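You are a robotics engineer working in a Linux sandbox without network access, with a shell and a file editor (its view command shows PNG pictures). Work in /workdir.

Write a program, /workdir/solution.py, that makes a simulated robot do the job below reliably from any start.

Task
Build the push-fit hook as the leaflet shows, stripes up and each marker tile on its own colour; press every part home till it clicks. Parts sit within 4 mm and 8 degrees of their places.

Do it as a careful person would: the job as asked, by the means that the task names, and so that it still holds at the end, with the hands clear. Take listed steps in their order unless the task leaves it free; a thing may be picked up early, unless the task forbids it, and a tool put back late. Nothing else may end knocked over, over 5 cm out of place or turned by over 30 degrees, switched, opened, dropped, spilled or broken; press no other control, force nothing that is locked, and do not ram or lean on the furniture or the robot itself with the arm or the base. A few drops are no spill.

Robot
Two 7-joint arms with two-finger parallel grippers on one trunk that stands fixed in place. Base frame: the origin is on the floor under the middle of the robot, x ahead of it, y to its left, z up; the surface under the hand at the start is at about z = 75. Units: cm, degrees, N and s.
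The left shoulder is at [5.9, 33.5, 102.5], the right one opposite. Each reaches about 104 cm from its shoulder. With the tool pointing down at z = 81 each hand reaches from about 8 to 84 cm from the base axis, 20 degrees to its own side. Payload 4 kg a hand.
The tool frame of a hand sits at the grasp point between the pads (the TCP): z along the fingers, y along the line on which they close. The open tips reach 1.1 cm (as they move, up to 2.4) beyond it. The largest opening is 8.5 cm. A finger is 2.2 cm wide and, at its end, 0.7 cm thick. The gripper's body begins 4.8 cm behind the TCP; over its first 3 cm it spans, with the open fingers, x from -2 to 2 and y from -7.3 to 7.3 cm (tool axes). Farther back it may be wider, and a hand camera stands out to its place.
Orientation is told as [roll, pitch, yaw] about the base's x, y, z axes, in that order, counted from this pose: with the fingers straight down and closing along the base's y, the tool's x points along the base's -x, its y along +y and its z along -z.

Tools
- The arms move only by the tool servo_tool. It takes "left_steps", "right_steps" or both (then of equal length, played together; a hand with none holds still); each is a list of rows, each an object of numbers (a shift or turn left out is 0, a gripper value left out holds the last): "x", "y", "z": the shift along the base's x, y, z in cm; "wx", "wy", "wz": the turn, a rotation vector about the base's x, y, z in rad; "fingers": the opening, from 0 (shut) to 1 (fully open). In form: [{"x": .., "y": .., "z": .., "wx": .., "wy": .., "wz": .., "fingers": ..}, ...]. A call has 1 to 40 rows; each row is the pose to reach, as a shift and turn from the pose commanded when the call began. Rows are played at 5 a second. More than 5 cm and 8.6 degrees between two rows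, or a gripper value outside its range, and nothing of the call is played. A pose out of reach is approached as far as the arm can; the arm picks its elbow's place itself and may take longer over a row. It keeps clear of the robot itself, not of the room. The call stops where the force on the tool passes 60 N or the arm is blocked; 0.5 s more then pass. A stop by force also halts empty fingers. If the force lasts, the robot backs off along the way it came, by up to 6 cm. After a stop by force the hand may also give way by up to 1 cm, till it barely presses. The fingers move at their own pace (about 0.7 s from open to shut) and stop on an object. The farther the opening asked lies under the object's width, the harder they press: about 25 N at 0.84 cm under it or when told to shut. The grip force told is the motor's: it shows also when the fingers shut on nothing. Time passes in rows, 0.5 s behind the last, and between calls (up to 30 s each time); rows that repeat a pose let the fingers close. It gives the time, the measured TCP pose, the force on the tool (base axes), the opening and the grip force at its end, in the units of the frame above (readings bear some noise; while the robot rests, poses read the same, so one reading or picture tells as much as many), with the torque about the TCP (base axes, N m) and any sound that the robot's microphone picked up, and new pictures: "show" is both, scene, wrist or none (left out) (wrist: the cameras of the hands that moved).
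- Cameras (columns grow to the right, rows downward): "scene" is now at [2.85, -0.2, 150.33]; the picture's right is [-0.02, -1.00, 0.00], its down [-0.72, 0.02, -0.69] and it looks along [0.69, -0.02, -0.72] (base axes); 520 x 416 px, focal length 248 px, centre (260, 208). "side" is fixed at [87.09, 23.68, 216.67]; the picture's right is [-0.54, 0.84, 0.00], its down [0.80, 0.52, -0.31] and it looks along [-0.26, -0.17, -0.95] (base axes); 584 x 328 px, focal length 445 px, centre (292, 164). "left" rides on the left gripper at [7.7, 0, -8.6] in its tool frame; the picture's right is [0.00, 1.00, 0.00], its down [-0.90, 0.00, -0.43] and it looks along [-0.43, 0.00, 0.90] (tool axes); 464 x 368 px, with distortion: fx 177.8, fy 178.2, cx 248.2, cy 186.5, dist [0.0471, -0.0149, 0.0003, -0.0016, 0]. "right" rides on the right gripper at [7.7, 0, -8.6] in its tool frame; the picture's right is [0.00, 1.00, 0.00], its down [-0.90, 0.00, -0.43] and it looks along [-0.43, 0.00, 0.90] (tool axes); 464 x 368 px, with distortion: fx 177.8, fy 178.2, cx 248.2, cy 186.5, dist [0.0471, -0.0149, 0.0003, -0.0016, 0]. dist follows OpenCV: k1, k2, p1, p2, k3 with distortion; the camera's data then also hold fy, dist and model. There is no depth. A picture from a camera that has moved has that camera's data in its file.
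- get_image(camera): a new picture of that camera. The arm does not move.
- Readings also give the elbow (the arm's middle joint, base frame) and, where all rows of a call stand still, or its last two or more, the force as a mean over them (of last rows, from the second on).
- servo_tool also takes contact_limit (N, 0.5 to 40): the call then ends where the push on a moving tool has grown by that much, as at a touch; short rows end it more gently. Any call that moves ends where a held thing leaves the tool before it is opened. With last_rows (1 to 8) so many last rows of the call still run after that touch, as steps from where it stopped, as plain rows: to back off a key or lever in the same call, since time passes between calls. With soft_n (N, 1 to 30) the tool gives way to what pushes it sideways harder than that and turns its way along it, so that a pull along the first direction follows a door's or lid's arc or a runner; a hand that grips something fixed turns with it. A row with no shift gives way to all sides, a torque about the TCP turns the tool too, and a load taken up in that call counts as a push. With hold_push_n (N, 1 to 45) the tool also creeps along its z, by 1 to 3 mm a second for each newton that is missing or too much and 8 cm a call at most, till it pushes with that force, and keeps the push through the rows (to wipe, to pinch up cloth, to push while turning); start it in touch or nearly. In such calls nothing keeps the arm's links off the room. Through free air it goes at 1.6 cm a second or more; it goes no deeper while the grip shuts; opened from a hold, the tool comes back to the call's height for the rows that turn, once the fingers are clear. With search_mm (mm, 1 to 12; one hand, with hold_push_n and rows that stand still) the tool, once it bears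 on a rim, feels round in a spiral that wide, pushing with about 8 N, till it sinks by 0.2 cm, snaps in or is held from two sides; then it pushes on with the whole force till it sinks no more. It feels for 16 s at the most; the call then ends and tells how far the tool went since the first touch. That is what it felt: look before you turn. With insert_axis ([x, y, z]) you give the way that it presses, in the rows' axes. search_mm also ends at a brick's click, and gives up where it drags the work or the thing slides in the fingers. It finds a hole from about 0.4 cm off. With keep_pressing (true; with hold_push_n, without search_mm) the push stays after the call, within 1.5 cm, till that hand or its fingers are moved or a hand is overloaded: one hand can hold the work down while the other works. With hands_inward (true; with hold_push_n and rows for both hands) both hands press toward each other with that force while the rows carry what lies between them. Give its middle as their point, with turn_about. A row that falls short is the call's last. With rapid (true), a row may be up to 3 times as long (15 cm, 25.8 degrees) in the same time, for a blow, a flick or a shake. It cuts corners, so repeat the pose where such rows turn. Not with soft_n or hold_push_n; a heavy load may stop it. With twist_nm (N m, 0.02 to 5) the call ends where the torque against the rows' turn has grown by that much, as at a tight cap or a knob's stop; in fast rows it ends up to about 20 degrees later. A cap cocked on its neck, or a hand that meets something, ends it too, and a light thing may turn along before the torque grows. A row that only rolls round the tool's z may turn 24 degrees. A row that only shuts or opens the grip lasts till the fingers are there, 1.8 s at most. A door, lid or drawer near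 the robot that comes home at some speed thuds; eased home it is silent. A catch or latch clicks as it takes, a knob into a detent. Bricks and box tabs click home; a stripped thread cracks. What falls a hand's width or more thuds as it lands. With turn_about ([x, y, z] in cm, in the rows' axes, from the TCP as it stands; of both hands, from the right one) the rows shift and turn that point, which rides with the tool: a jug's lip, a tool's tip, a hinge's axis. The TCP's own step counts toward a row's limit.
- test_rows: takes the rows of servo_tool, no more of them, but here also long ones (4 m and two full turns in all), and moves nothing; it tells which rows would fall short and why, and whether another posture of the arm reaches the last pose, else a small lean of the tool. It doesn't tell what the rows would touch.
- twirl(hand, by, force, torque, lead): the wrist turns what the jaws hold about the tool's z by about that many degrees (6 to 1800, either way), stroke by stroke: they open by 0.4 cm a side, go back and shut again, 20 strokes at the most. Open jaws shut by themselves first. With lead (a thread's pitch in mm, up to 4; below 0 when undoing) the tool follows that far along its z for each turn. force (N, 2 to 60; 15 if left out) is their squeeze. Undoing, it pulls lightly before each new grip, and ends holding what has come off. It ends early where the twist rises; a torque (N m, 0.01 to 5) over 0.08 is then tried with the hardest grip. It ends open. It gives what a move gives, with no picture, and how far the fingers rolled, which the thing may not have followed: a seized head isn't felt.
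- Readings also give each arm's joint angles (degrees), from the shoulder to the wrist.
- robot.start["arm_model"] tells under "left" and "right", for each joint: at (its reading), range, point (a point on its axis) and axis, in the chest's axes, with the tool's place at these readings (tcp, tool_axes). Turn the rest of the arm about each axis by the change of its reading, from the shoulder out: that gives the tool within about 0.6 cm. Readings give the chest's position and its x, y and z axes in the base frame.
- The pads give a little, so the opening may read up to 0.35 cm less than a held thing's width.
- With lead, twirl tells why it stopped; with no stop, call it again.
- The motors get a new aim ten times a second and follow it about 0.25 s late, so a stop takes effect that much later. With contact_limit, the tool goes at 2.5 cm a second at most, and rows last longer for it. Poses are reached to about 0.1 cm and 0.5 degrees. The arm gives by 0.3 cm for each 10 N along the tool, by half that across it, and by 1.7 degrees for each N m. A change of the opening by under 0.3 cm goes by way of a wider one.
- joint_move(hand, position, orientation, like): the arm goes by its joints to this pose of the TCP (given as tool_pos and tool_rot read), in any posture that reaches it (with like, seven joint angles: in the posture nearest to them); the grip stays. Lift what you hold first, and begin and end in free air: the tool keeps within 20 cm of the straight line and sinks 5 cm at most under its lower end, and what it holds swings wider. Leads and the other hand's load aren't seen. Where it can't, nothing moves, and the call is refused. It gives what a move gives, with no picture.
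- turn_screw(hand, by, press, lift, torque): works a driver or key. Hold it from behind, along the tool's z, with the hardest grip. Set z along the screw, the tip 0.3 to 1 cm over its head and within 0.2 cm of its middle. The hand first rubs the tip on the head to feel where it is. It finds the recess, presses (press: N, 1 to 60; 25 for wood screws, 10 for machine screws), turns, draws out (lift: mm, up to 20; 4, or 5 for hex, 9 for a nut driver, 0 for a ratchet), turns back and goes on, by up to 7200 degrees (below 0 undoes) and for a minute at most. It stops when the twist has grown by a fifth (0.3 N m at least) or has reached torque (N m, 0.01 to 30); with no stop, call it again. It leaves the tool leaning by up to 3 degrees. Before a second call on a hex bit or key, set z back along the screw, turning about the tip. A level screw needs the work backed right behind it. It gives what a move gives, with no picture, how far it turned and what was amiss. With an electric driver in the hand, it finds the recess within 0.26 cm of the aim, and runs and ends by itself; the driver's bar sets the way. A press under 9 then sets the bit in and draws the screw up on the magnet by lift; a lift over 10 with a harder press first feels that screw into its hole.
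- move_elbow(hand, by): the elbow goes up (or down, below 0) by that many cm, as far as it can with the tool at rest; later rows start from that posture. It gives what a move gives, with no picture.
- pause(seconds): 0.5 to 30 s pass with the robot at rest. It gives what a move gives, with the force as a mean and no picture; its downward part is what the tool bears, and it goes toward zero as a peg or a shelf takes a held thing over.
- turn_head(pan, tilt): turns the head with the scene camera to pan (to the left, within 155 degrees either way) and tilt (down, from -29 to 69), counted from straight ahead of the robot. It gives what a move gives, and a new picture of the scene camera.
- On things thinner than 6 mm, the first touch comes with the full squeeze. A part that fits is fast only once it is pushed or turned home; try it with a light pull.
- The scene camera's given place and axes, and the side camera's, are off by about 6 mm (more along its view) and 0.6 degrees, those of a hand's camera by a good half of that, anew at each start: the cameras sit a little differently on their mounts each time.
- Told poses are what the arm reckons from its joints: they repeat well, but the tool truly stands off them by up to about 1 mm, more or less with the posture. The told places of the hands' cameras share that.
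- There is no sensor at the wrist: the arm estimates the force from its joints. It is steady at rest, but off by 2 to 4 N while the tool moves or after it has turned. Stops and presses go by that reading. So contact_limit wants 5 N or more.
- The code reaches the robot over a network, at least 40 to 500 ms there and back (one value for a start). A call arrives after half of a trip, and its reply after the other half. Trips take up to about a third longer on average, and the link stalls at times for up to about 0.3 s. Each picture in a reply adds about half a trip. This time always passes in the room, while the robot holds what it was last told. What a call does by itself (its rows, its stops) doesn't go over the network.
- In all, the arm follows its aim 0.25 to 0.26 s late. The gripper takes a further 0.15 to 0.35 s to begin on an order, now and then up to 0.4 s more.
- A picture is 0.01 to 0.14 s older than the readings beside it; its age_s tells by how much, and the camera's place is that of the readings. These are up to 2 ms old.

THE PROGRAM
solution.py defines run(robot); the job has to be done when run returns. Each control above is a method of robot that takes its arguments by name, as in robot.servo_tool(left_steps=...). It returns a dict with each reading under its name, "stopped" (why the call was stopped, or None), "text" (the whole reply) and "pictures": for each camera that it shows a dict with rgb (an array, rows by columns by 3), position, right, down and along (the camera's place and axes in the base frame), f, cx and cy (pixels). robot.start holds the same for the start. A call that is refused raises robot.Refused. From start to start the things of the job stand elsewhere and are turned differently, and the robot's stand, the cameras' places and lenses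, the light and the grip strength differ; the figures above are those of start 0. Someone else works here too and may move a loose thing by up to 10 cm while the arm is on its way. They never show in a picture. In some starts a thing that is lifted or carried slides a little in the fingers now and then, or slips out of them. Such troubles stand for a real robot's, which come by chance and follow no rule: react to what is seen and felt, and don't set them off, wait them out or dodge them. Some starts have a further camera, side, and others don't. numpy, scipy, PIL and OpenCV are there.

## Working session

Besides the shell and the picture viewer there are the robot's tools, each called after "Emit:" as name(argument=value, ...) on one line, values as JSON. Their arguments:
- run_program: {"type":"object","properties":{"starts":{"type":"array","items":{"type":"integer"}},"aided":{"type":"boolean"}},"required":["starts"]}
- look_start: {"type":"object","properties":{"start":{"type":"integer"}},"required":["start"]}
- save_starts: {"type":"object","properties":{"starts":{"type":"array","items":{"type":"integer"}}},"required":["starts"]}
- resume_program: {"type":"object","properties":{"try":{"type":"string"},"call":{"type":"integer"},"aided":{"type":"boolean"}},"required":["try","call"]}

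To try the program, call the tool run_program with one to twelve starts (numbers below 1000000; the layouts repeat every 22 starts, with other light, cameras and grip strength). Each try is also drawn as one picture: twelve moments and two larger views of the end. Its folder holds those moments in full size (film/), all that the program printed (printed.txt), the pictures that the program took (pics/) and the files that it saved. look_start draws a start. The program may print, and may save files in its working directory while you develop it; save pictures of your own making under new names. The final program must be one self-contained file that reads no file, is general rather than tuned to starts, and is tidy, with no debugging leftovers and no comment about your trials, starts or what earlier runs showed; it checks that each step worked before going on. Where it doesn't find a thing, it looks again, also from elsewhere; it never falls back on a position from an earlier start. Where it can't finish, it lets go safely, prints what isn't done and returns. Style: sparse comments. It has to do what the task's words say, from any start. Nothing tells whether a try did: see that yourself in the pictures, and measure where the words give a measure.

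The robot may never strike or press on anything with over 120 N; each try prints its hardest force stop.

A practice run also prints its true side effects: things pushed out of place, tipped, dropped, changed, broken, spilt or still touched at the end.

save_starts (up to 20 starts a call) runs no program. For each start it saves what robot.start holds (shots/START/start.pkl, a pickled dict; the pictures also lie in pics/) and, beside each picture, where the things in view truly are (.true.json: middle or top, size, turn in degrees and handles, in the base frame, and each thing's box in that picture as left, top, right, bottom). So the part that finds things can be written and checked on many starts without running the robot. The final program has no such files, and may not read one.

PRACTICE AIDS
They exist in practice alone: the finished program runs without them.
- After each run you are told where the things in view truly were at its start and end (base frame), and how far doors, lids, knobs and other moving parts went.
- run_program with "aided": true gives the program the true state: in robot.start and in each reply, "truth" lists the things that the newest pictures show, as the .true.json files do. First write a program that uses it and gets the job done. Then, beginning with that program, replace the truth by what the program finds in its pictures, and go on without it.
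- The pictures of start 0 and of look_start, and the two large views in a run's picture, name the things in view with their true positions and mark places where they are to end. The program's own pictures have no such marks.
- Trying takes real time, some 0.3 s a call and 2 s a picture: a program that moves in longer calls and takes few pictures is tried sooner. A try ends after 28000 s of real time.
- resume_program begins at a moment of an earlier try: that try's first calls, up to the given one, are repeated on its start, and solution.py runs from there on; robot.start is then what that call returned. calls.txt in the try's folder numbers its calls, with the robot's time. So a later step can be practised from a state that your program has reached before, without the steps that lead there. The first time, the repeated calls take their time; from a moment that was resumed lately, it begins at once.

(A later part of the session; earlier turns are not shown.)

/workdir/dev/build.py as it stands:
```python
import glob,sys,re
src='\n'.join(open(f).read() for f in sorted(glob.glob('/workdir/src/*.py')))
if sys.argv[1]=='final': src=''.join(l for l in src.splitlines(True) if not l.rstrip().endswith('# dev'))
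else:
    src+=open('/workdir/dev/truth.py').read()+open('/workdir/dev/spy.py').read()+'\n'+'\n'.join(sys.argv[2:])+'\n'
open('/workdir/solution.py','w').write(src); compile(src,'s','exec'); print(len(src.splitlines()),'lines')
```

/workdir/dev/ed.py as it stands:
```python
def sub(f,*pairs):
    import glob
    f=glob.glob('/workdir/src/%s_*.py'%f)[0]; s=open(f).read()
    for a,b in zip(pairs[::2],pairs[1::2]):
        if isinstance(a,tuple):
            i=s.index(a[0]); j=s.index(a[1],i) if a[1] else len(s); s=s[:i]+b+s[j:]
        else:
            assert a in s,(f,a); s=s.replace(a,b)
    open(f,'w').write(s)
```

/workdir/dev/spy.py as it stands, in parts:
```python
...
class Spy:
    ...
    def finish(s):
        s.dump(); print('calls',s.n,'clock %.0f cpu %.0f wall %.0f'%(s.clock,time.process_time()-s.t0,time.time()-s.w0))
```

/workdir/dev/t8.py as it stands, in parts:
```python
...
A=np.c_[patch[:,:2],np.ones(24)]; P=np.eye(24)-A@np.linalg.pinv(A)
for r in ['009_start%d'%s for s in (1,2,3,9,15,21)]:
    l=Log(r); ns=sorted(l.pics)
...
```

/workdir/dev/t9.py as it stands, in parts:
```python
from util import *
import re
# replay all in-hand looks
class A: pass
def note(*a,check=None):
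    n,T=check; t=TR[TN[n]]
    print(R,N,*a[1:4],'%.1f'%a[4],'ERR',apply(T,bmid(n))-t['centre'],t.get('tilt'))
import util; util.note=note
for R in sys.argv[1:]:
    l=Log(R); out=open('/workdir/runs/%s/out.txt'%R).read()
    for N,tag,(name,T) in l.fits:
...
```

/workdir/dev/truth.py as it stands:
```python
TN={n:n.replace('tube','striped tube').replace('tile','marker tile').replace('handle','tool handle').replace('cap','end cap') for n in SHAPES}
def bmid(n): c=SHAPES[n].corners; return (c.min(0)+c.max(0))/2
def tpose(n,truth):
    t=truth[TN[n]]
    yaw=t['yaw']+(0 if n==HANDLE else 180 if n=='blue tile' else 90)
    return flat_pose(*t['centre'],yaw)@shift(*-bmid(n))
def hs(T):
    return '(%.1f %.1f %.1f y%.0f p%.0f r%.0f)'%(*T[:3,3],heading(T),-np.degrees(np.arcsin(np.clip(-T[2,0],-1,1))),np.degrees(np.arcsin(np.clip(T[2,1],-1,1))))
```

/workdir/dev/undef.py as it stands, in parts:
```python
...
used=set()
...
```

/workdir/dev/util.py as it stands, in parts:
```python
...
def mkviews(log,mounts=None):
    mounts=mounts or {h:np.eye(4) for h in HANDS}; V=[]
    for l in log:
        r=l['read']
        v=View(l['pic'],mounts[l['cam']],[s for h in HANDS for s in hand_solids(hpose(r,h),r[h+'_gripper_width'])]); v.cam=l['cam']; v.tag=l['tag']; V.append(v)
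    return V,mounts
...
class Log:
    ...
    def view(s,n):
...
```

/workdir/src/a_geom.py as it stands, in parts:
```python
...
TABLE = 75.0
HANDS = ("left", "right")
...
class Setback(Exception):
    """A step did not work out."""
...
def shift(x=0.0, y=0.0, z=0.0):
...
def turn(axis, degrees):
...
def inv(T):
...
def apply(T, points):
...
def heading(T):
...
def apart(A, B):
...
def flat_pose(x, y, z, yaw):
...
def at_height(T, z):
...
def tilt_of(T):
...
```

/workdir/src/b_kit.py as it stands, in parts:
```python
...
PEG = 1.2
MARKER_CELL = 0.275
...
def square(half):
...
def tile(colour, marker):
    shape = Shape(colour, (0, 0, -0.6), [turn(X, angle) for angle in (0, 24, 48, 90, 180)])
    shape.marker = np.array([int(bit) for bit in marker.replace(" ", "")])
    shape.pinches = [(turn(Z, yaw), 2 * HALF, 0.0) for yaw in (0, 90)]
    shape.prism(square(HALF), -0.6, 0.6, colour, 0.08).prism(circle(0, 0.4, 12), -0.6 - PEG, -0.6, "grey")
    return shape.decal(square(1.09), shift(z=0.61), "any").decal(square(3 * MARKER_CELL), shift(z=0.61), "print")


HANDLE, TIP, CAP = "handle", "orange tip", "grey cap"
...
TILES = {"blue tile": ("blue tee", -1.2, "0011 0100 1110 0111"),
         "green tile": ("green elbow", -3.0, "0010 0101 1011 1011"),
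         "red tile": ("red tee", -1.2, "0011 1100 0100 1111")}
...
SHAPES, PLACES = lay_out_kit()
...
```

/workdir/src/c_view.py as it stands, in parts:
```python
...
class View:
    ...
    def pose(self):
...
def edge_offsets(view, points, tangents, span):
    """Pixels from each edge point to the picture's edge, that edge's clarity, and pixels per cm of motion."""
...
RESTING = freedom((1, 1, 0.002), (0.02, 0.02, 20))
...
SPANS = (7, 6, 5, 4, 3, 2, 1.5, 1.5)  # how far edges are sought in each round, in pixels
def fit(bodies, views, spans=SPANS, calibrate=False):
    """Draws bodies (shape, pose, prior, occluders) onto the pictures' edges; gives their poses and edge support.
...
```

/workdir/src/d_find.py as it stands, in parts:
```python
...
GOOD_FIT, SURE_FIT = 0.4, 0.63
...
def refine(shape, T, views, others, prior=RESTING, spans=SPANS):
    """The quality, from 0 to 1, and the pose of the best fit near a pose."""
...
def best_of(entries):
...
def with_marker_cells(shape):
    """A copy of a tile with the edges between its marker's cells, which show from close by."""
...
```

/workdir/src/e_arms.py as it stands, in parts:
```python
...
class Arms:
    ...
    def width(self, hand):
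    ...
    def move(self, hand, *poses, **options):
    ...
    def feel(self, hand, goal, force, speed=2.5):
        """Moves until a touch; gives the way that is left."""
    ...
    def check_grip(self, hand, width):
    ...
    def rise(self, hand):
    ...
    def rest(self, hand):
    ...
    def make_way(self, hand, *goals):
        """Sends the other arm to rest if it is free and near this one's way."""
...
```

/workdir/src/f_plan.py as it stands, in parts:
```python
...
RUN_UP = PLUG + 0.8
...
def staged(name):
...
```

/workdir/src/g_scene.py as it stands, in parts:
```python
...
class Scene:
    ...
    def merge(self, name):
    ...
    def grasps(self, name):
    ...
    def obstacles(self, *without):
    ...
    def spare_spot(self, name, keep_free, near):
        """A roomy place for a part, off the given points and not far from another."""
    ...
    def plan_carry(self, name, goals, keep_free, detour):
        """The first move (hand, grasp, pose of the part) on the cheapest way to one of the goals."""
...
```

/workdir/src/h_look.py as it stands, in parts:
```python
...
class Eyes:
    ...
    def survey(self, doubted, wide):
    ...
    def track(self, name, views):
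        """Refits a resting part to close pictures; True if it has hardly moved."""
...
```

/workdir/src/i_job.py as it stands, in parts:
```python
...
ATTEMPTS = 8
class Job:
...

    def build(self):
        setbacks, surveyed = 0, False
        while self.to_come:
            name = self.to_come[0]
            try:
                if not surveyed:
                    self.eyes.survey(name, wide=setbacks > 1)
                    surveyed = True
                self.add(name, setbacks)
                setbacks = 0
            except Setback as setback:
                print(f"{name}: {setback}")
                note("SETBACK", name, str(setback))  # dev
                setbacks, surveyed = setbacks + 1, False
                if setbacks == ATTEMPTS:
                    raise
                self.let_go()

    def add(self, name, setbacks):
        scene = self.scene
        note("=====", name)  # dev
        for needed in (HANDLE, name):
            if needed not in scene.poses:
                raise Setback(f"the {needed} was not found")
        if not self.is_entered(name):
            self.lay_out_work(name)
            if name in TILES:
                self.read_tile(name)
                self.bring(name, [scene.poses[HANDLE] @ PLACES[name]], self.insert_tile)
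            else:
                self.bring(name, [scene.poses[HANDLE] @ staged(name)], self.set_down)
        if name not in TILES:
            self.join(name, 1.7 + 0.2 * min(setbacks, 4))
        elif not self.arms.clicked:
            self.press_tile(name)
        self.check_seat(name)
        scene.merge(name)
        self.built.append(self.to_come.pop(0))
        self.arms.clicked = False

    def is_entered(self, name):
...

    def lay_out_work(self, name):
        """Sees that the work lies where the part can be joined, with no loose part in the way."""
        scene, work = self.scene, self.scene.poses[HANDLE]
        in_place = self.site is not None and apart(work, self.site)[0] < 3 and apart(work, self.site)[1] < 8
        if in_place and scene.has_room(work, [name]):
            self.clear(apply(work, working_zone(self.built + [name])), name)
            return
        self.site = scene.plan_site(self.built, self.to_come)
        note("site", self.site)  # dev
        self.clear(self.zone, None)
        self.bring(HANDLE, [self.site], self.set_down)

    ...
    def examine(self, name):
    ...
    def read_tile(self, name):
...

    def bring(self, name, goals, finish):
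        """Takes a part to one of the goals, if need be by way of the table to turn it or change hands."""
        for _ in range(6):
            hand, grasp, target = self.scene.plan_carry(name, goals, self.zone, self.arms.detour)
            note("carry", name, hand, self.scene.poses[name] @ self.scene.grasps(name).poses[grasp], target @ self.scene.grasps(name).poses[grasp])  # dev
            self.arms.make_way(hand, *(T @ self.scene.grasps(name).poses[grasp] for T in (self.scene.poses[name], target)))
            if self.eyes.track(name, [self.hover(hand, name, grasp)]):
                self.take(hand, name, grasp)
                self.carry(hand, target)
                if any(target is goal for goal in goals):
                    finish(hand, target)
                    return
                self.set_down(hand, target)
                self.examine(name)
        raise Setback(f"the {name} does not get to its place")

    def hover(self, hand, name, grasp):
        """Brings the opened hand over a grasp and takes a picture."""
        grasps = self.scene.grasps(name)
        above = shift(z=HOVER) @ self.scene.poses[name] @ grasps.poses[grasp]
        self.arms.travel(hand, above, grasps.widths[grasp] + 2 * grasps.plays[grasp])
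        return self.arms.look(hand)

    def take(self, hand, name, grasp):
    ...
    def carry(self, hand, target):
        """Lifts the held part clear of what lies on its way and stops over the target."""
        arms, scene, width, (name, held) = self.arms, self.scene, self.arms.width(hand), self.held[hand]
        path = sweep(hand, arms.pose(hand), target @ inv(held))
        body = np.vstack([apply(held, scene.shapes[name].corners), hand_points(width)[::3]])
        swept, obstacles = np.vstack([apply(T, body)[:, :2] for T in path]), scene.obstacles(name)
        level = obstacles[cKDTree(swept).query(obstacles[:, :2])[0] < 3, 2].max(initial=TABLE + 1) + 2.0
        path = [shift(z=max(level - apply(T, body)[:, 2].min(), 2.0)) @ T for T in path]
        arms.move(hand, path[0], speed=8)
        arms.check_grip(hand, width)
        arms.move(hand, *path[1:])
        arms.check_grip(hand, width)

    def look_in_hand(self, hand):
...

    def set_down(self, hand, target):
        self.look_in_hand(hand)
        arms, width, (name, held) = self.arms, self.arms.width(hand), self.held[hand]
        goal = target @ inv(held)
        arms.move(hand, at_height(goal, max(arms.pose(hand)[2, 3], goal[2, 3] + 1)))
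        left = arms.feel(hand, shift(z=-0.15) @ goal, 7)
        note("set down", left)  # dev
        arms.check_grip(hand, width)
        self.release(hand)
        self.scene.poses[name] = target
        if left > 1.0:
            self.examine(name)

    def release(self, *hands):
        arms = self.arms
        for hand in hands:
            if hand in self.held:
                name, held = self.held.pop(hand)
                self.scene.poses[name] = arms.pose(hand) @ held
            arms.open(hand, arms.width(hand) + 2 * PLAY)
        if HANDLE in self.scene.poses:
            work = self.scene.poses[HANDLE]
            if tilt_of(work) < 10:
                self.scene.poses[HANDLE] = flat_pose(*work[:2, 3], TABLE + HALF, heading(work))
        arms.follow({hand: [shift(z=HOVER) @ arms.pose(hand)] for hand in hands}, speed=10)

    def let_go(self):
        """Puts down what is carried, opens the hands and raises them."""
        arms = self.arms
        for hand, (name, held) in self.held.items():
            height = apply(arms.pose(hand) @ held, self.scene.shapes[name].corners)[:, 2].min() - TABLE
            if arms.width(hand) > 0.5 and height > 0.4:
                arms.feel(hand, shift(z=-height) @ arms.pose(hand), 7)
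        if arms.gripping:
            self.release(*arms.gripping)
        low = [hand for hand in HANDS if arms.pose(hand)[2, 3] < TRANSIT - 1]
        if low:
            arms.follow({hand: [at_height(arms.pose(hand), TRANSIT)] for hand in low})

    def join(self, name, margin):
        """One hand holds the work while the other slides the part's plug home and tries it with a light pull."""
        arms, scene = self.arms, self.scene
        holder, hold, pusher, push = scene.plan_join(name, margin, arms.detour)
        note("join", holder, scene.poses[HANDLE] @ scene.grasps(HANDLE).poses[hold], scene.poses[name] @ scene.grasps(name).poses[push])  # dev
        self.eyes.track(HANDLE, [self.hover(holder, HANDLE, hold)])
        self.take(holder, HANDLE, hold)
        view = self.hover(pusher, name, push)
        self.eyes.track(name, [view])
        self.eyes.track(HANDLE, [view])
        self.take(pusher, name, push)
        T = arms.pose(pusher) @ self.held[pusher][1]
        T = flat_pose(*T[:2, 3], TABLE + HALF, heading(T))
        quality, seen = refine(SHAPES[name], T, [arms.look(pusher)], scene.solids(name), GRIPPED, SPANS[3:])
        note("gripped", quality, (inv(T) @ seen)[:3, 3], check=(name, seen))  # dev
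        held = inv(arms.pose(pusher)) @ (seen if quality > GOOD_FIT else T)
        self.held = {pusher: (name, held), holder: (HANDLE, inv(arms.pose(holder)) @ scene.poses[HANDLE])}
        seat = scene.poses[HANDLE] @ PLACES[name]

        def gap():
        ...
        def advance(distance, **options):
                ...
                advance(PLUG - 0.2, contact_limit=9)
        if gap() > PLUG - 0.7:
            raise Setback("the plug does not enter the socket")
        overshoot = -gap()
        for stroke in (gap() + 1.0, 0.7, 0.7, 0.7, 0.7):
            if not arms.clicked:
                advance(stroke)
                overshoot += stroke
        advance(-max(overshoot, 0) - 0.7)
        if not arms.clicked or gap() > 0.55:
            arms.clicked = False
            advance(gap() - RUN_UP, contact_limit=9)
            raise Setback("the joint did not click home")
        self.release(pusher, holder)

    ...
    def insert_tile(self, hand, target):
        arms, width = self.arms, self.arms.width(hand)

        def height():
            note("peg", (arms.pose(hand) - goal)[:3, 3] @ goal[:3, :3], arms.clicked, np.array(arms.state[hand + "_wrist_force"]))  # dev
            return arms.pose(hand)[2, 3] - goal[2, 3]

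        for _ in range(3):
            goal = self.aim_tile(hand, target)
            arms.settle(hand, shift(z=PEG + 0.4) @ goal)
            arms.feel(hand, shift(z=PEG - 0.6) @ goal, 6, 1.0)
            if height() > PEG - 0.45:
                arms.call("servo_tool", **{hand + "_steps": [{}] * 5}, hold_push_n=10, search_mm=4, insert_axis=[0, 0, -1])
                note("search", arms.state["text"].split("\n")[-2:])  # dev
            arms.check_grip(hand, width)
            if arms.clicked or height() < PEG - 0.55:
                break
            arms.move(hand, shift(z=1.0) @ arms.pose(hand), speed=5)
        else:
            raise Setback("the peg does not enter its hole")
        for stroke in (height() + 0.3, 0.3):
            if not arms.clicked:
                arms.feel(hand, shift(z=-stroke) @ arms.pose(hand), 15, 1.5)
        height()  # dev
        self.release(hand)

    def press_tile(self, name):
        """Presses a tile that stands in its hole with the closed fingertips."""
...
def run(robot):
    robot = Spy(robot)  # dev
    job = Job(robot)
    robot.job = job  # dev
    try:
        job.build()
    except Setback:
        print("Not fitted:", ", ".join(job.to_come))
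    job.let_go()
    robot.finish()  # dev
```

View /workdir/tmp/a.png

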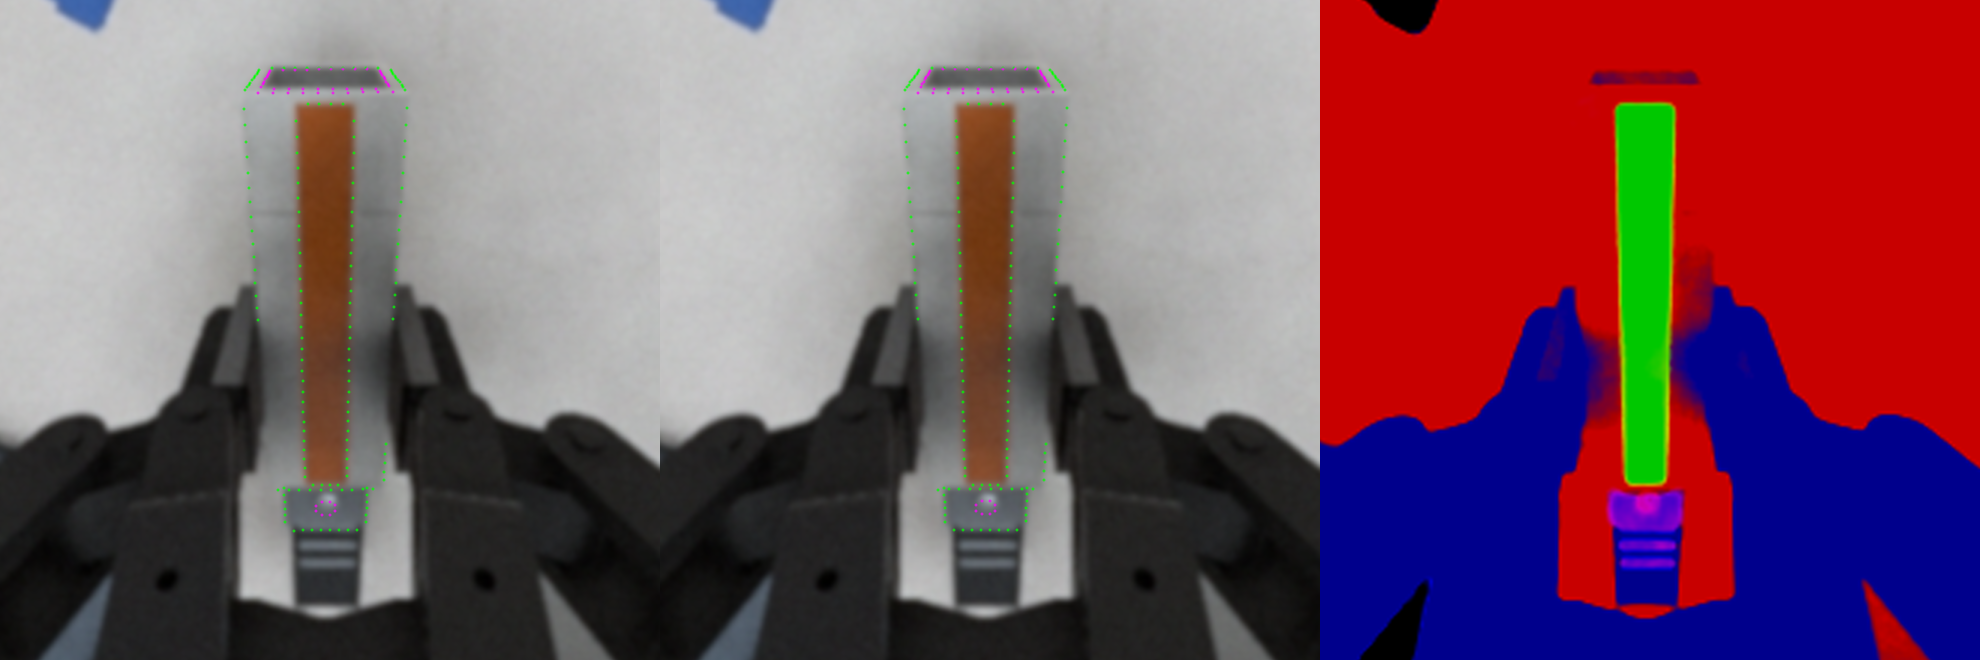

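```bash
cd /workdir && export OMP_NUM_THREADS=1 && python - <<'E'
import sys; sys.path.insert(0,'dev')
from ed import sub
sub('d',('\n\ndef slid_poses',None),'')
sub('h',('        fits = [refine(shape, T, [view], (), prior','        quality, T = best_of([(fits'),'''        slides = [0 * Z] + [way * step for way in (at[:3, 2], -Z) for step in np.arange(0.35, 2.2, 0.35)]
        fits = [refine(shape, shift(*slide) @ at @ held, [view], (), prior, SPANS[2:]) for slide in slides]
''','''        if quality < GOOD_FIT:
            raise Setback(f"the {name} has turned''','''        if quality < 0.8 * GOOD_FIT:
            raise Setback(f"the {name} has turned''','np.array([q for q, _ in fits])','np.array([fits[0][0], quality])')
E
python dev/t9.py 009_start{1,2,3,9,15,21} 2>&1 | cut -c1-170
```

```text
009_start1 55 handle [0.86 0.89] [-0.1  -0.04  0.06] -0.4 ERR [ 0.07 -0.08  0.04] 0
009_start1 96 orange tube [0.74 0.77] [-0.09  0.02  0.09] -0.5 ERR [ 0.   -0.07 -0.05] 89
009_start1 177 red tee [0.56 0.59] [-0.02 -0.05 -0.  ] 0.8 ERR [ 0.02 -0.1   0.03] 90
009_start2 47 blue tile [0.79 0.82] [-0.01 -0.02  0.1 ] -0.3 ERR [ 0.13 -0.15 -0.14] 0
009_start2 66 red tile [0.88 0.91] [-0.02  0.04  0.11] -0.2 ERR [ 0.06 -0.21 -0.09] 0
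009_start2 79 handle [0.9  0.93] [-0.17  0.07  0.17] -0.4 ERR [ 0.03 -0.1  -0.09] 1
009_start2 94 orange tube [0.7  0.73] [-0.02  0.07  0.05] 0.1 ERR [ 0.07 -0.12 -0.01] 90
009_start2 129 red tee [0.57 0.6 ] [-0.12  0.06  0.05] 0.1 ERR [ 0.01 -0.16 -0.06] 90
009_start2 298 red tee [0.2  0.23] [-0.2  -0.23 -0.04] -5.1 ERR [ 2.19 -2.6   0.91] 74
   -> the red tee has turned in the fingers
009_start3 56 green tile [0.64 0.67] [-0.12 -0.01  0.22] 0.7 ERR [-0.05 -0.03 -0.15] 0
009_start3 74 red tile [0.75 0.78] [-0.11 -0.01  0.29] 2.1 ERR [ 0.04 -0.05 -0.17] 2
009_start3 87 handle [0.77 0.8 ] [-0.14  0.12  0.02] -0.7 ERR [-0.24 -0.02 -0.03] 0
009_start3 100 orange tube [0.61 0.64] [-0.31  0.08  0.16] -0.4 ERR [-0.3   0.1  -0.16] 90
009_start3 136 red tee [0.59 0.62] [-0.01 -0.03  0.06] 0.6 ERR [-0.01 -0.09 -0.09] 90
009_start9 52 green tile [0.63 0.66] [-0.02  0.06  0.05] 0.1 ERR [ 0.05  0.14 -0.01] 0
009_start9 67 handle [0.84 0.87] [-0.06  0.06 -0.07] -0.4 ERR [-0.07  0.11  0.  ] 0
009_start9 80 orange tube [0.67 0.7 ] [ 0.07 -0.02  0.04] 0.8 ERR [-0.04 -0.02 -0.02] 90
009_start9 147 red tee [0.1  0.15] [-0.08 -0.04  2.39] -2.9 ERR [0.04 0.85 2.07] 12
   -> the red tee has turned in the fingers
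009_start9 270 red tee [0.76 0.79] [-0.13  0.03 -0.02] -2.8 ERR [-0.02  0.09 -0.08] 93
009_start9 292 red tee [0.8  0.83] [ 0.03  0.08 -0.03] 1.0 ERR [-0.05  0.14  0.03] 180
009_start9 314 red tee [0.81 0.84] [-0.19  0.05 -0.08] -0.5 ERR [-0.06  0.13  0.03] 90
009_start15 54 blue tile [0.68 0.71] [-0.09  0.08  0.21] -0.0 ERR [ 0.2  -0.04 -0.14] 1
009_start15 67 handle [0.31 0.79] [ 0.03 -0.08  0.59] -0.2 ERR [0.01 0.07 0.  ] 0
009_start15 80 orange tube [0.57 0.72] [ 0.12 -0.12  0.48] -0.3 ERR [ 0.13 -0.   -0.05] 90
009_start15 115 red tee [0.52 0.55] [-0.1   0.08  0.08] 0.5 ERR [ 0.1   0.05 -0.01] 90
009_start21 106 red tile [0.84 0.87] [-0.2   0.11 -0.01] -0.7 ERR [-0.05  0.06 -0.02] 0
009_start21 120 handle [0.74 0.77] [ 0.02  0.04 -0.1 ] -0.9 ERR [-0.11  0.08 -0.07] 0
009_start21 134 orange tube [0.72 0.75] [ 0.11 -0.04 -0.01] 0.6 ERR [-0.03 -0.13  0.04] 90
009_start21 169 red tee [0.55 0.58] [ 0.05 -0.06  0.04] 0.9 ERR [-0.07 -0.06 -0.  ] 90
009_start21 338 red tee [0.2  0.23] [ 0.38  0.   -0.44] -0.0 ERR [ 1.74 -1.73  0.79] 70
   -> the red tee has turned in the fingers
009_start21 367 red tee [0.7  0.73] [-0.01  0.04 -0.12] -1.2 ERR [-0.16  0.04  0.09] 90
```

```bash
cd /workdir && export OMP_NUM_THREADS=1 && python - <<'E'
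import sys; sys.path.insert(0,'dev')
from util import *
res=[]
for R in ['009_start%d'%s for s in (2,3,9,15,21)]:
    l=Log(R)
    for N,tag,(name,T) in l.fits:
        if name in TILES and tag in('in hand','tracked') and tilt_of(T)<5:
            v=l.view(N); t=v.truth[TN[name]]
            T=flat_pose(*T[:2,3],t['centre'][2]+0.6,heading(T))
            T=fit([(with_marker_cells(SHAPES[name]),T,RESTING,())],[v],SPANS[3:])[0][0]
            o=[]
            for half,z in ((3*MARKER_CELL,.61),(1.09,.61)):
                d=[]
                for k in range(4):
                    Q=T@turn(Z,90*k); p=apply(Q,np.array([(half,y,z) for y in np.linspace(-.6,.6,7)]))
                    off,cl,pull=edge_offsets(v,p,np.tile(Q[:3,1],(7,1)),1.5)
                    d.append(np.median(off/(pull@Q[:3,0])))
                o+= [(d[0]+d[2])/2,(d[1]+d[3])/2]
            print(R,N,tag,name,np.round(np.array(o)*10,2),'mm',t['size'],l.pics[N]['read'][v.cam+'_gripper_width'])
E
```

```text
009_start2 42 tracked blue tile [ 0.03  0.3  -0.48 -0.28] mm [2.8, 2.8, 2.4] 4.44
009_start2 47 in hand blue tile [ 0.03  0.2  -0.54 -0.28] mm [2.8, 2.8, 2.4] 2.81
009_start2 61 tracked red tile [ 0.    0.03 -0.33 -0.36] mm [2.8, 2.8, 2.4] 4.44
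009_start2 66 in hand red tile [ 0.1   0.26 -0.48 -0.27] mm [2.8, 2.8, 2.4] 2.81
009_start3 51 tracked green tile [-0.08 -0.17 -0.07 -0.16] mm [2.8, 2.8, 2.4] 4.44
009_start3 56 in hand green tile [-0.09 -0.13 -0.31 -0.34] mm [2.8, 2.8, 2.4] 2.8
009_start3 69 tracked red tile [-0.24 -0.15  0.08 -0.09] mm [2.8, 2.8, 2.4] 4.36
009_start3 74 in hand red tile [-0.15  0.   -0.47 -0.28] mm [2.8, 2.8, 2.4] 2.8
009_start9 47 tracked green tile [ 0.06 -0.06  0.05 -0.06] mm [2.8, 2.8, 2.4] 4.4
009_start9 52 in hand green tile [ 0.01  0.11 -0.28 -0.32] mm [2.8, 2.8, 2.4] 2.81
009_start15 49 tracked blue tile [-0.1  -0.23 -0.08 -0.03] mm [2.8, 2.8, 2.4] 4.4
009_start15 54 in hand blue tile [-0.08 -0.06 -0.34 -0.09] mm [2.8, 2.8, 2.4] 2.8
009_start21 49 tracked red tile [ 0.01 -0.   -0.34 -0.19] mm [2.8, 2.8, 2.4] 4.39
```

```bash
cd /workdir && export OMP_NUM_THREADS=1 && python - <<'E'
import sys; sys.path.insert(0,'dev')
from ed import sub
sub('b','square(1.09)','square(1.07)')
sub('i',('    def build(self):','    def lay_out_work'),'''    def build(self):
        setbacks, surveyed = 0, False
        while self.to_come:
            name = self.to_come[0]
            try:
                if not surveyed:
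                    self.eyes.survey(name, wide=setbacks > 1)
                    surveyed = True
                self.add(name, setbacks)
            except Setback as setback:
                print(f"{name}: {setback}")
                note("SETBACK", name, str(setback))  # dev
                setbacks, surveyed = setbacks + 1, False
                self.let_go()
            if self.arms.clicked:
                self.scene.merge(name)
                self.built.append(self.to_come.pop(0))
                setbacks, self.arms.clicked = 0, False
            if setbacks == ATTEMPTS:
                return

    def add(self, name, setbacks):
        scene = self.scene
        note("=====", name)  # dev
        for needed in (HANDLE, name):
            if needed not in scene.poses:
                raise Setback(f"the {needed} was not found")
        if not self.is_entered(name):
            self.lay_out_work(name)
            if name in TILES:
                self.read_tile(name)
                self.bring(name, [scene.poses[HANDLE] @ PLACES[name]], self.insert_tile)
            else:
                self.bring(name, [scene.poses[HANDLE] @ staged(name)], self.set_down)
        if name not in TILES:
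            self.join(name, 1.7 + 0.2 * min(setbacks, 4))
        elif not self.arms.clicked:
            self.press_tile(name)

    def is_entered(self, name):
        """Whether a part lies on the way into its place."""
        offset = inv(self.scene.poses[HANDLE] @ PLACES[name]) @ self.scene.poses[name]
        x, y, z = offset[:3, 3]
        if name in TILES:
            return np.hypot(x, y) < 0.5 and z < PEG - 0.4 and abs(heading(offset)) < 6 and tilt_of(offset) < 15
        return -RUN_UP - 0.8 < x < 0.4 and np.hypot(y, z) < 0.8 and apart(offset, np.eye(4))[1] < 10

''',
('    def bring(self','    def hover'),'''    def bring(self, name, goals, finish):
        """Takes a part to one of the goals, if need be by way of the table to turn it or change hands."""
        scene = self.scene
        for _ in range(6):
            hand, grasp, target = scene.plan_carry(name, goals, self.zone, self.arms.detour)
            note("carry", name, hand, scene.poses[name] @ scene.grasps(name).poses[grasp], target @ scene.grasps(name).poses[grasp])  # dev
            self.arms.make_way(hand, *(T @ scene.grasps(name).poses[grasp] for T in (scene.poses[name], target)))
            if self.eyes.track(name, [self.hover(hand, name, grasp)]):
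                self.take(hand, name, grasp)
                self.carry(hand, target)
                if not any(target is goal for goal in goals):
                    self.set_down(hand, target)
                elif finish(hand, target):
                    return
        raise Setback(f"the {name} does not get to its place")

''',
('        level = obstacles[cKDTree(swept)','        path = [shift(z=max'),'''        level = obstacles[cKDTree(swept).query(obstacles[:, :2])[0] < 3, 2].max(initial=TABLE + 1) + 2.4
        if abs(apply(held, scene.shapes[name].balance_point)[0]) > 1.2:  # held off its middle, it could swing down
            level += min(np.ptp(scene.shapes[name].corners[:, 0]) - 2.5, 6)
''',
('    def set_down(self','    def release'),'''    def set_down(self, hand, target):
        """Lowers the held part to the table and lets go; True if it then lies at the target."""
        self.look_in_hand(hand)
        arms, scene, width, (name, held) = self.arms, self.scene, self.arms.width(hand), self.held[hand]
        goal, tipped = target @ inv(held), max(tilt_of(scene.poses[name]), tilt_of(target)) > 10
        arms.move(hand, at_height(goal, max(arms.pose(hand)[2, 3], goal[2, 3] + 1)))
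        left = arms.feel(hand, shift(z=-0.15) @ goal, 7)
        note("set down", left)  # dev
        arms.check_grip(hand, width)
        self.release(hand)
        scene.poses[name] = target
        if left > 0.7 or tipped:
            self.examine(name)
        distance, angle = apart(scene.poses[name], target)
        return distance < 0.7 and angle < 8

''',
('    def let_go(self','    def join'),'''    def let_go(self):
        """Puts what is carried down at a spare spot, opens the hands and raises them."""
        arms, scene = self.arms, self.scene
        for hand, (name, held) in self.held.items():
            corners = apply(arms.pose(hand) @ held, scene.shapes[name].corners)
            if arms.width(hand) > 0.5 and corners[:, 2].min() > TABLE + 0.9:
                spot = scene.spare_spot(name, self.zone, corners.mean(0))
                down = shift(*spot[:2] - corners.mean(0)[:2], TABLE - corners[:, 2].min()) @ arms.pose(hand)
                with contextlib.suppress(Setback):
                    arms.make_way(hand, down)
                    arms.move(hand, at_height(arms.pose(hand), TABLE + 13), at_height(down, TABLE + 13))
                arms.feel(hand, at_height(arms.pose(hand), down[2, 3]), 7)
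        if arms.gripping:
            self.release(*arms.gripping)
        for hand in sorted(HANDS, key=lambda hand: -arms.pose(hand)[2, 3]):
            arms.rise(hand)

''',
'''        """One hand holds the work while the other slides the part's plug home and tries it with a light pull."""''',
'''        """One hand holds the work while the other slides the part's plug in until it clicks."""''',
'''        self.eyes.track(HANDLE, [self.hover(holder, HANDLE, hold)])
        self.take(holder, HANDLE, hold)
        view = self.hover(pusher, name, push)
        self.eyes.track(name, [view])
        self.eyes.track(HANDLE, [view])
''','''        views = [self.hover(holder, HANDLE, hold)]
        if not self.eyes.track(HANDLE, views):
            raise Setback("the work has moved")
        self.take(holder, HANDLE, hold)
        views.append(self.hover(pusher, name, push))
        self.eyes.track(name, views[1:])
        self.eyes.track(HANDLE, views)
        if not self.is_entered(name):
            raise Setback(f"the {name} has moved")
''',
('        advance(-max(overshoot, 0) - 0.7)','        self.release(pusher, holder)'),'''        advance(-max(overshoot - 0.3, 0))
        if not arms.clicked:
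            advance(gap() - RUN_UP, contact_limit=5)
            raise Setback("the joint did not click home")
''',
'''        height()  # dev
        self.release(hand)
''','''        height()  # dev
        self.release(hand)
        return True
''',
('    try:\n        job.build()','    robot.finish()'),'''    with contextlib.suppress(Setback):
        job.build()
        job.let_go()
        for hand in HANDS:
            job.arms.rest(hand)
    if job.to_come:
        print("Not fitted:", ", ".join(job.to_come))
''')
E
grep -n "def let_go" -A20 src/i_job.py | tail -5; grep -n "held thing\|left the tool\|leaves" runs/009_start21/raw.txt runs/008_start0/raw.txt | cut -c1-100 | head
```

```text
199-
200-    def join(self, name, margin):
201-        """One hand holds the work while the other slides the part's plug in until it clicks."""
202-        arms, scene = self.arms, self.scene
203-        holder, hold, pusher, push = scene.plan_join(name, margin, arms.detour)
runs/008_start0/raw.txt:130:130 servo_tool {'right_steps': (15, {'x': -8.24, 'y': 22.93, 'z': -0.03,
```

```bash
cd /workdir && export OMP_NUM_THREADS=1 && python - <<'E'
import sys; sys.path.insert(0,'dev')
from ed import sub
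sub('i','''        goal = target @ inv(held)
        arms.move(hand, shift(*-1.2''','''        if not scene.marker_read[name]:
            raise Setback("it is not known which way the marker is turned")
        goal = target @ inv(held)
        arms.move(hand, shift(*-1.2''')
E
python dev/build.py dev ATTEMPTS=4 && python dev/undef.py
```

```text
1743 lines
unused globals {'run'}
unused methods {'__getattr__', '__init__'}
unknown attrs set()
```

Emit:
run_program(starts=[1,2,3,9,15,21], aided=true)

```text
start 1: the program ran to its end; ended at 1110 s after 526 calls; force stops 0; side effects: none; picture: runs/010_start1/film.png
truly, at the start (base frame, cm): tool handle middle [47.6, -10.0, 76.4], turned 123.0 degrees; orange striped tube middle [71.2, 40.4, 76.8], turned -88.0 degrees; red tee middle [73.0, -30.4, 77.5], turned -90.0 degrees; purple striped tube middle [72.4, 34.1, 76.8], turned -88.0 degrees; green elbow middle [73.1, -42.5, 77.5], turned -90.0 degrees; teal striped tube middle [73.6, 27.7, 76.8], turned -88.0 degrees; blue tee middle [63.5, -30.4, 77.5], turned -90.0 degrees; black elbow middle [63.6, -42.5, 76.8], turned -90.0 degrees; yellow striped tube middle [61.5, 27.4, 76.8], turned -88.0 degrees; orange tip middle [60.9, 33.8, 76.8], turned -88.0 degrees; grey end cap middle [59.6, 40.1, 76.8], turned -88.0 degrees; red marker tile middle [59.0, -54.3, 76.2], turned -155.0 degrees; green marker tile middle [60.2, -23.7, 76.2], turned -131.0 degrees; blue marker tile middle [50.7, -53.6, 76.2], turned 103.0 degrees
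truly, at the end (base frame, cm): tool handle middle [50.8, 16.5, 76.4], turned 121.0 degrees; orange striped tube middle [55.3, 8.9, 76.4], turned 31.0 degrees; red tee middle [58.9, 2.9, 77.1], turned 31.0 degrees; purple striped tube middle [62.0, -2.3, 76.4], turned 31.0 degrees; green elbow middle [64.1, -8.0, 77.1], turned 31.0 degrees; teal striped tube middle [61.4, -11.8, 76.4], turned -59.0 degrees; blue tee middle [57.0, -14.4, 77.1], turned -59.0 degrees; black elbow middle [52.6, -15.7, 76.4], turned -59.0 degrees; yellow striped tube middle [49.2, -13.6, 76.4], turned -149.0 degrees; orange tip middle [47.5, -10.6, 76.4], turned -150.0 degrees; grey end cap middle [48.2, 20.7, 76.4], turned -149.0 degrees; red marker tile middle [58.9, 2.9, 79.2], turned 30.0 degrees; green marker tile middle [66.0, -9.0, 79.2], turned 31.0 degrees; blue marker tile middle [57.1, -14.3, 79.2], turned -60.0 degrees; fittings tray middle [66.0, -37.0, 75.9], turned -90.0 degrees; tube tray middle [66.9, 33.9, 75.6], turned -88.0 degrees
truly, parts that move: table scale tare button slides from 0 (shut) to 2 (open) mm: -0 at the start, -0 to -0 on the way, -0 at the end
grey cap: the work has moved
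calls 526 clock 1110 cpu 58 wall 1492

start 2: the program ran to its end; ended at 930 s after 506 calls; force stops 0; side effects: none; picture: runs/010_start2/film.png
truly, at the start (base frame, cm): tool handle middle [55.8, -19.8, 76.4], turned 69.0 degrees; orange striped tube middle [65.0, 41.0, 76.8], turned -87.0 degrees; red tee middle [68.0, -30.4, 77.5], turned -90.0 degrees; purple striped tube middle [66.3, 34.7, 76.8], turned -87.0 degrees; green elbow middle [68.1, -42.5, 77.5], turned -90.0 degrees; teal striped tube middle [67.7, 28.3, 76.8], turned -87.0 degrees; blue tee middle [58.5, -30.4, 77.5], turned -90.0 degrees; black elbow middle [58.6, -42.5, 76.8], turned -90.0 degrees; yellow striped tube middle [55.6, 27.7, 76.8], turned -87.0 degrees; orange tip middle [54.8, 34.1, 76.8], turned -87.0 degrees; grey end cap middle [53.4, 40.4, 76.8], turned -87.0 degrees; red marker tile middle [49.2, -16.0, 76.2], turned -53.0 degrees; green marker tile middle [54.0, -53.2, 76.2], turned 102.0 degrees; blue marker tile middle [42.9, -10.9, 76.2], turned 57.0 degrees; fittings tray middle [61.0, -37.0, 75.9], turned -90.0 degrees
truly, at the end (base frame, cm): tool handle middle [62.9, 10.9, 76.4], turned 85.0 degrees; orange striped tube middle [62.2, 2.2, 76.4], turned -5.0 degrees; red tee middle [61.6, -4.9, 77.1], turned -5.0 degrees; purple striped tube middle [61.1, -10.9, 76.4], turned -5.0 degrees; green elbow middle [59.5, -16.8, 77.1], turned -5.0 degrees; teal striped tube middle [55.1, -18.2, 76.4], turned -95.0 degrees; blue tee middle [50.0, -17.8, 77.1], turned -95.0 degrees; black elbow middle [45.6, -16.3, 76.4], turned -95.0 degrees; yellow striped tube middle [44.1, -12.6, 76.4], turned 175.0 degrees; orange tip middle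 [44.4, -9.1, 76.4], turned 174.0 degrees; grey end cap middle [63.3, 15.8, 76.4], turned 175.0 degrees; red marker tile middle [61.6, -4.8, 79.2], turned -5.0 degrees; green marker tile middle [60.4, -18.7, 79.2], turned -4.0 degrees; blue marker tile middle [50.1, -17.8, 79.2], turned -95.0 degrees; fittings tray middle [61.0, -37.0, 75.9], turned -90.0 degrees; tube tray middle [60.8, 34.4, 75.6], turned -87.0 degrees
truly, parts that move: table scale tare button slides from 0 (shut) to 2 (open) mm: -0 at the start, -0 to -0 on the way, -0 at the end
calls 506 clock 930 cpu 46 wall 1199

start 3: the program ran to its end; ended at 1325 s after 572 calls; force stops 0; side effects: none; picture: runs/010_start3/film.png
truly, at the start (base frame, cm): tool handle middle [48.4, 4.9, 76.4], turned 35.0 degrees; orange striped tube middle [63.2, 31.0, 76.8], turned -109.0 degrees; red tee middle [63.0, -35.4, 77.5], turned -90.0 degrees; purple striped tube middle [62.1, 24.6, 76.8], turned -109.0 degrees; green elbow middle [63.1, -47.5, 77.5], turned -90.0 degrees; teal striped tube middle [61.0, 18.3, 76.8], turned -109.0 degrees; blue tee middle [53.5, -35.4, 77.5], turned -90.0 degrees; black elbow middle [53.6, -47.5, 76.8], turned -90.0 degrees; yellow striped tube middle [49.6, 22.1, 76.8], turned -109.0 degrees; orange tip middle [51.2, 28.3, 76.8], turned -109.0 degrees; grey end cap middle [52.2, 34.8, 76.8], turned -109.0 degrees; red marker tile middle [48.7, -26.5, 76.2], turned 71.0 degrees; green marker tile middle [41.0, -15.4, 76.2], turned -25.0 degrees; blue marker tile middle [43.3, -54.5, 76.0], turned -20.0 degrees; tube tray middle [56.9, 26.4, 75.6], turned -109.0 degrees; fittings tray middle [56.0, -42.0, 75.9], turned -90.0 degrees
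truly, at the end (base frame, cm): tool handle middle [40.8, 7.9, 76.4], turned 121.0 degrees; orange striped tube middle [45.3, 0.4, 76.4], turned 31.0 degrees; red tee middle [49.0, -5.7, 77.1], turned 31.0 degrees; purple striped tube middle [52.1, -10.9, 76.4], turned 31.0 degrees; green elbow middle [54.2, -16.6, 77.1], turned 31.0 degrees; teal striped tube middle [51.5, -20.3, 76.4], turned -59.0 degrees; blue tee middle [47.2, -22.9, 77.1], turned -59.0 degrees; black elbow middle [42.7, -24.3, 76.4], turned -59.0 degrees; yellow striped tube middle [39.4, -22.2, 76.4], turned -149.0 degrees; orange tip middle [37.5, -19.2, 76.4], turned -149.0 degrees; grey end cap middle [38.3, 12.1, 76.4], turned -149.0 degrees; red marker tile middle [48.9, -5.6, 79.2], turned 31.0 degrees; green marker tile middle [56.1, -17.6, 79.2], turned 31.0 degrees; blue marker tile middle [47.2, -22.9, 79.2], turned -60.0 degrees; fittings tray middle [56.0, -42.0, 75.9], turned -90.0 degrees; table scale tare button middle [59.4, 52.0, 76.9], slid to -0.0 (shut 0.0, open 0.2)
truly, parts that move: table scale tare button slides from 0 (shut) to 2 (open) mm: -0 at the start, -0 to -0 on the way, -0 at the end
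orange tip: the plug does not enter the socket
calls 572 clock 1325 cpu 78 wall 1804

start 9: the program ran to its end; ended at 882 s after 494 calls; force stops 0; side effects: none; picture: runs/010_start9/film.png
truly, at the start (base frame, cm): tool handle middle [58.9, -0.3, 76.4], turned 124.0 degrees; orange striped tube middle [71.3, 40.7, 76.8], turned -96.0 degrees; red tee middle [73.0, -30.4, 77.5], turned -90.0 degrees; purple striped tube middle [71.7, 34.2, 76.8], turned -96.0 degrees; green elbow middle [73.1, -42.5, 77.5], turned -90.0 degrees; teal striped tube middle [72.0, 27.7, 76.8], turned -96.0 degrees; blue tee middle [63.5, -30.4, 77.5], turned -90.0 degrees; black elbow middle [63.6, -42.5, 76.8], turned -90.0 degrees; yellow striped tube middle [60.0, 29.0, 76.8], turned -96.0 degrees; orange tip middle [60.2, 35.4, 76.8], turned -96.0 degrees; grey end cap middle [59.7, 41.9, 76.8], turned -96.0 degrees; red marker tile middle [54.7, -43.5, 76.6], turned -76.0 degrees; green marker tile middle [55.7, -16.0, 76.2], turned -145.0 degrees; blue marker tile middle [49.9, -29.7, 76.2], turned -31.0 degrees; tube tray middle [66.1, 34.8, 75.6], turned -96.0 degrees
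truly, at the end (base frame, cm): tool handle middle [62.8, 12.2, 76.4], turned 90.0 degrees; orange striped tube middle [62.8, 3.4, 76.4], turned 0.0 degrees; red tee middle [62.8, -4.2, 77.1], turned -1.0 degrees; purple striped tube middle [62.7, -10.3, 76.4], turned -1.0 degrees; green elbow middle [61.6, -16.3, 77.1], turned -1.0 degrees; teal striped tube middle [57.3, -18.0, 76.4], turned -91.0 degrees; blue tee middle [52.2, -18.0, 77.1], turned -91.0 degrees; black elbow middle [47.7, -16.8, 76.4], turned -91.0 degrees; yellow striped tube middle [45.9, -13.3, 76.4], turned 179.0 degrees; orange tip middle [46.0, -9.7, 76.4], turned 179.0 degrees; grey end cap middle [62.7, 17.1, 76.4], turned -180.0 degrees; red marker tile middle [62.8, -4.1, 79.2], turned 0.0 degrees; green marker tile middle [62.6, -18.1, 79.2], turned -1.0 degrees; blue marker tile middle [52.3, -18.0, 79.2], turned -91.0 degrees; fittings tray middle [66.0, -37.0, 75.9], turned -90.0 degrees; tube tray middle [66.1, 34.8, 75.6], turned -96.0 degrees
truly, parts that move: table scale tare button slides from 0 (shut) to 2 (open) mm: -0 at the start, -0 to -0 on the way, -0 at the end
calls 494 clock 882 cpu 55 wall 1162

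start 15: the program ran to its end; ended at 1130 s after 628 calls; force stops 0; side effects: none; picture: runs/010_start15/film.png
truly, at the start (base frame, cm): tool handle middle [57.2, -2.4, 76.4], turned -73.0 degrees; orange striped tube middle [71.2, 30.3, 76.8], turned -86.0 degrees; red tee middle [73.0, -40.4, 77.5], turned -90.0 degrees; purple striped tube middle [72.7, 24.0, 76.8], turned -86.0 degrees; green elbow middle [73.1, -52.5, 77.5], turned -90.0 degrees; teal striped tube middle [74.2, 17.6, 76.8], turned -86.0 degrees; blue tee middle [63.5, -40.4, 77.5], turned -90.0 degrees; black elbow middle [63.6, -52.5, 76.8], turned -90.0 degrees; yellow striped tube middle [62.2, 16.7, 76.8], turned -86.0 degrees; orange tip middle [61.2, 23.1, 76.8], turned -86.0 degrees; grey end cap middle [59.6, 29.4, 76.8], turned -86.0 degrees; red marker tile middle [49.4, -45.3, 76.2], turned 165.0 degrees; green marker tile middle [62.1, -60.2, 76.4], turned 178.0 degrees; blue marker tile middle [52.4, -23.8, 76.2], turned -150.0 degrees; fittings tray middle [66.0, -47.0, 75.9], turned -90.0 degrees; tube tray middle [67.2, 23.5, 75.6], turned -86.0 degrees
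truly, at the end (base frame, cm): tool handle middle [51.7, 6.7, 76.4], turned 120.0 degrees; orange striped tube middle [56.1, -0.9, 76.4], turned 30.0 degrees; red tee middle [59.6, -7.0, 77.1], turned 30.0 degrees; purple striped tube middle [62.7, -12.3, 76.4], turned 30.0 degrees; green elbow middle [64.7, -18.0, 77.1], turned 30.0 degrees; teal striped tube middle [61.9, -21.7, 76.4], turned -60.0 degrees; blue tee middle [57.5, -24.2, 77.1], turned -60.0 degrees; black elbow middle [53.0, -25.5, 76.4], turned -60.0 degrees; yellow striped tube middle [49.7, -23.3, 76.4], turned -150.0 degrees; orange tip middle [48.0, -20.3, 76.4], turned -150.0 degrees; grey end cap middle [49.3, 11.0, 76.4], turned -150.0 degrees; red marker tile middle [59.6, -6.9, 79.2], turned 30.0 degrees; green marker tile middle [66.5, -19.0, 79.2], turned 30.0 degrees; blue marker tile middle [57.6, -24.1, 79.2], turned -59.0 degrees; fittings tray middle [66.0, -47.0, 75.9], turned -90.0 degrees; table scale tare button middle [69.4, 47.0, 76.9], slid to -0.0 (shut 0.0, open 0.2)
truly, parts that move: table scale tare button slides from 0 (shut) to 2 (open) mm: -0 at the start, -0 to -0 on the way, -0 at the end
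orange tube: the right hand stopped 8.3 cm and 120 degrees short of its goal
red tee: the red tee is not where it was
calls 628 clock 1130 cpu 79 wall 1547

start 21: the program ran to its end; ended at 1214 s after 547 calls; force stops 0; side effects: none; picture: runs/010_start21/film.png
truly, at the start (base frame, cm): tool handle middle [58.9, -33.1, 76.4], turned 180.0 degrees; orange striped tube middle [66.8, 33.6, 76.8], turned -88.0 degrees; red tee middle [68.0, -40.4, 77.5], turned -90.0 degrees; purple striped tube middle [68.0, 27.2, 76.8], turned -88.0 degrees; green elbow middle [68.1, -52.5, 77.5], turned -90.0 degrees; teal striped tube middle [69.2, 20.9, 76.8], turned -88.0 degrees; blue tee middle [58.5, -40.4, 77.5], turned -90.0 degrees; black elbow middle [58.6, -52.5, 76.8], turned -90.0 degrees; yellow striped tube middle [57.1, 20.5, 76.8], turned -88.0 degrees; orange tip middle [56.4, 26.9, 76.8], turned -88.0 degrees; grey end cap middle [55.1, 33.2, 76.8], turned -88.0 degrees; red marker tile middle [45.0, -18.7, 76.2], turned -84.0 degrees; green marker tile middle [46.9, -60.5, 76.2], turned 5.0 degrees; blue marker tile middle [40.1, -32.6, 76.2], turned 118.0 degrees; fittings tray middle [61.0, -47.0, 75.9], turned -90.0 degrees; push-fit hook leaflet middle [84.9, -9.0, 88.3], turned -99.0 degrees
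truly, at the end (base frame, cm): tool handle middle [63.7, 3.7, 76.4], turned 81.0 degrees; orange striped tube middle [62.3, -4.9, 76.4], turned -9.0 degrees; red tee middle [61.2, -11.9, 77.1], turned -9.0 degrees; purple striped tube middle [60.2, -17.9, 76.4], turned -9.0 degrees; green elbow middle [58.1, -23.6, 77.1], turned -9.0 degrees; teal striped tube middle [53.6, -24.7, 76.4], turned -99.0 degrees; blue tee middle [48.6, -23.9, 77.1], turned -99.0 degrees; black elbow middle [44.3, -22.0, 76.4], turned -99.0 degrees; yellow striped tube middle [43.1, -18.3, 76.4], turned 171.0 degrees; orange tip middle [43.7, -14.8, 76.4], turned 171.0 degrees; grey end cap middle [64.5, 8.6, 76.4], turned 171.0 degrees; red marker tile middle [61.2, -11.8, 79.2], turned -10.0 degrees; green marker tile middle [58.9, -25.5, 79.2], turned -9.0 degrees; blue marker tile middle [48.7, -23.9, 79.2], turned -99.0 degrees; fittings tray middle [61.0, -47.0, 75.9], turned -90.0 degrees; table scale tare button middle [64.4, 47.0, 76.9], slid to -0.0 (shut 0.0, open 0.2)
truly, parts that move: table scale tare button slides from 0 (shut) to 2 (open) mm: -0 at the start, -0 to -0 on the way, -0 at the end
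teal tube: the teal tube is not where it was
calls 547 clock 1214 cpu 69 wall 1524
```

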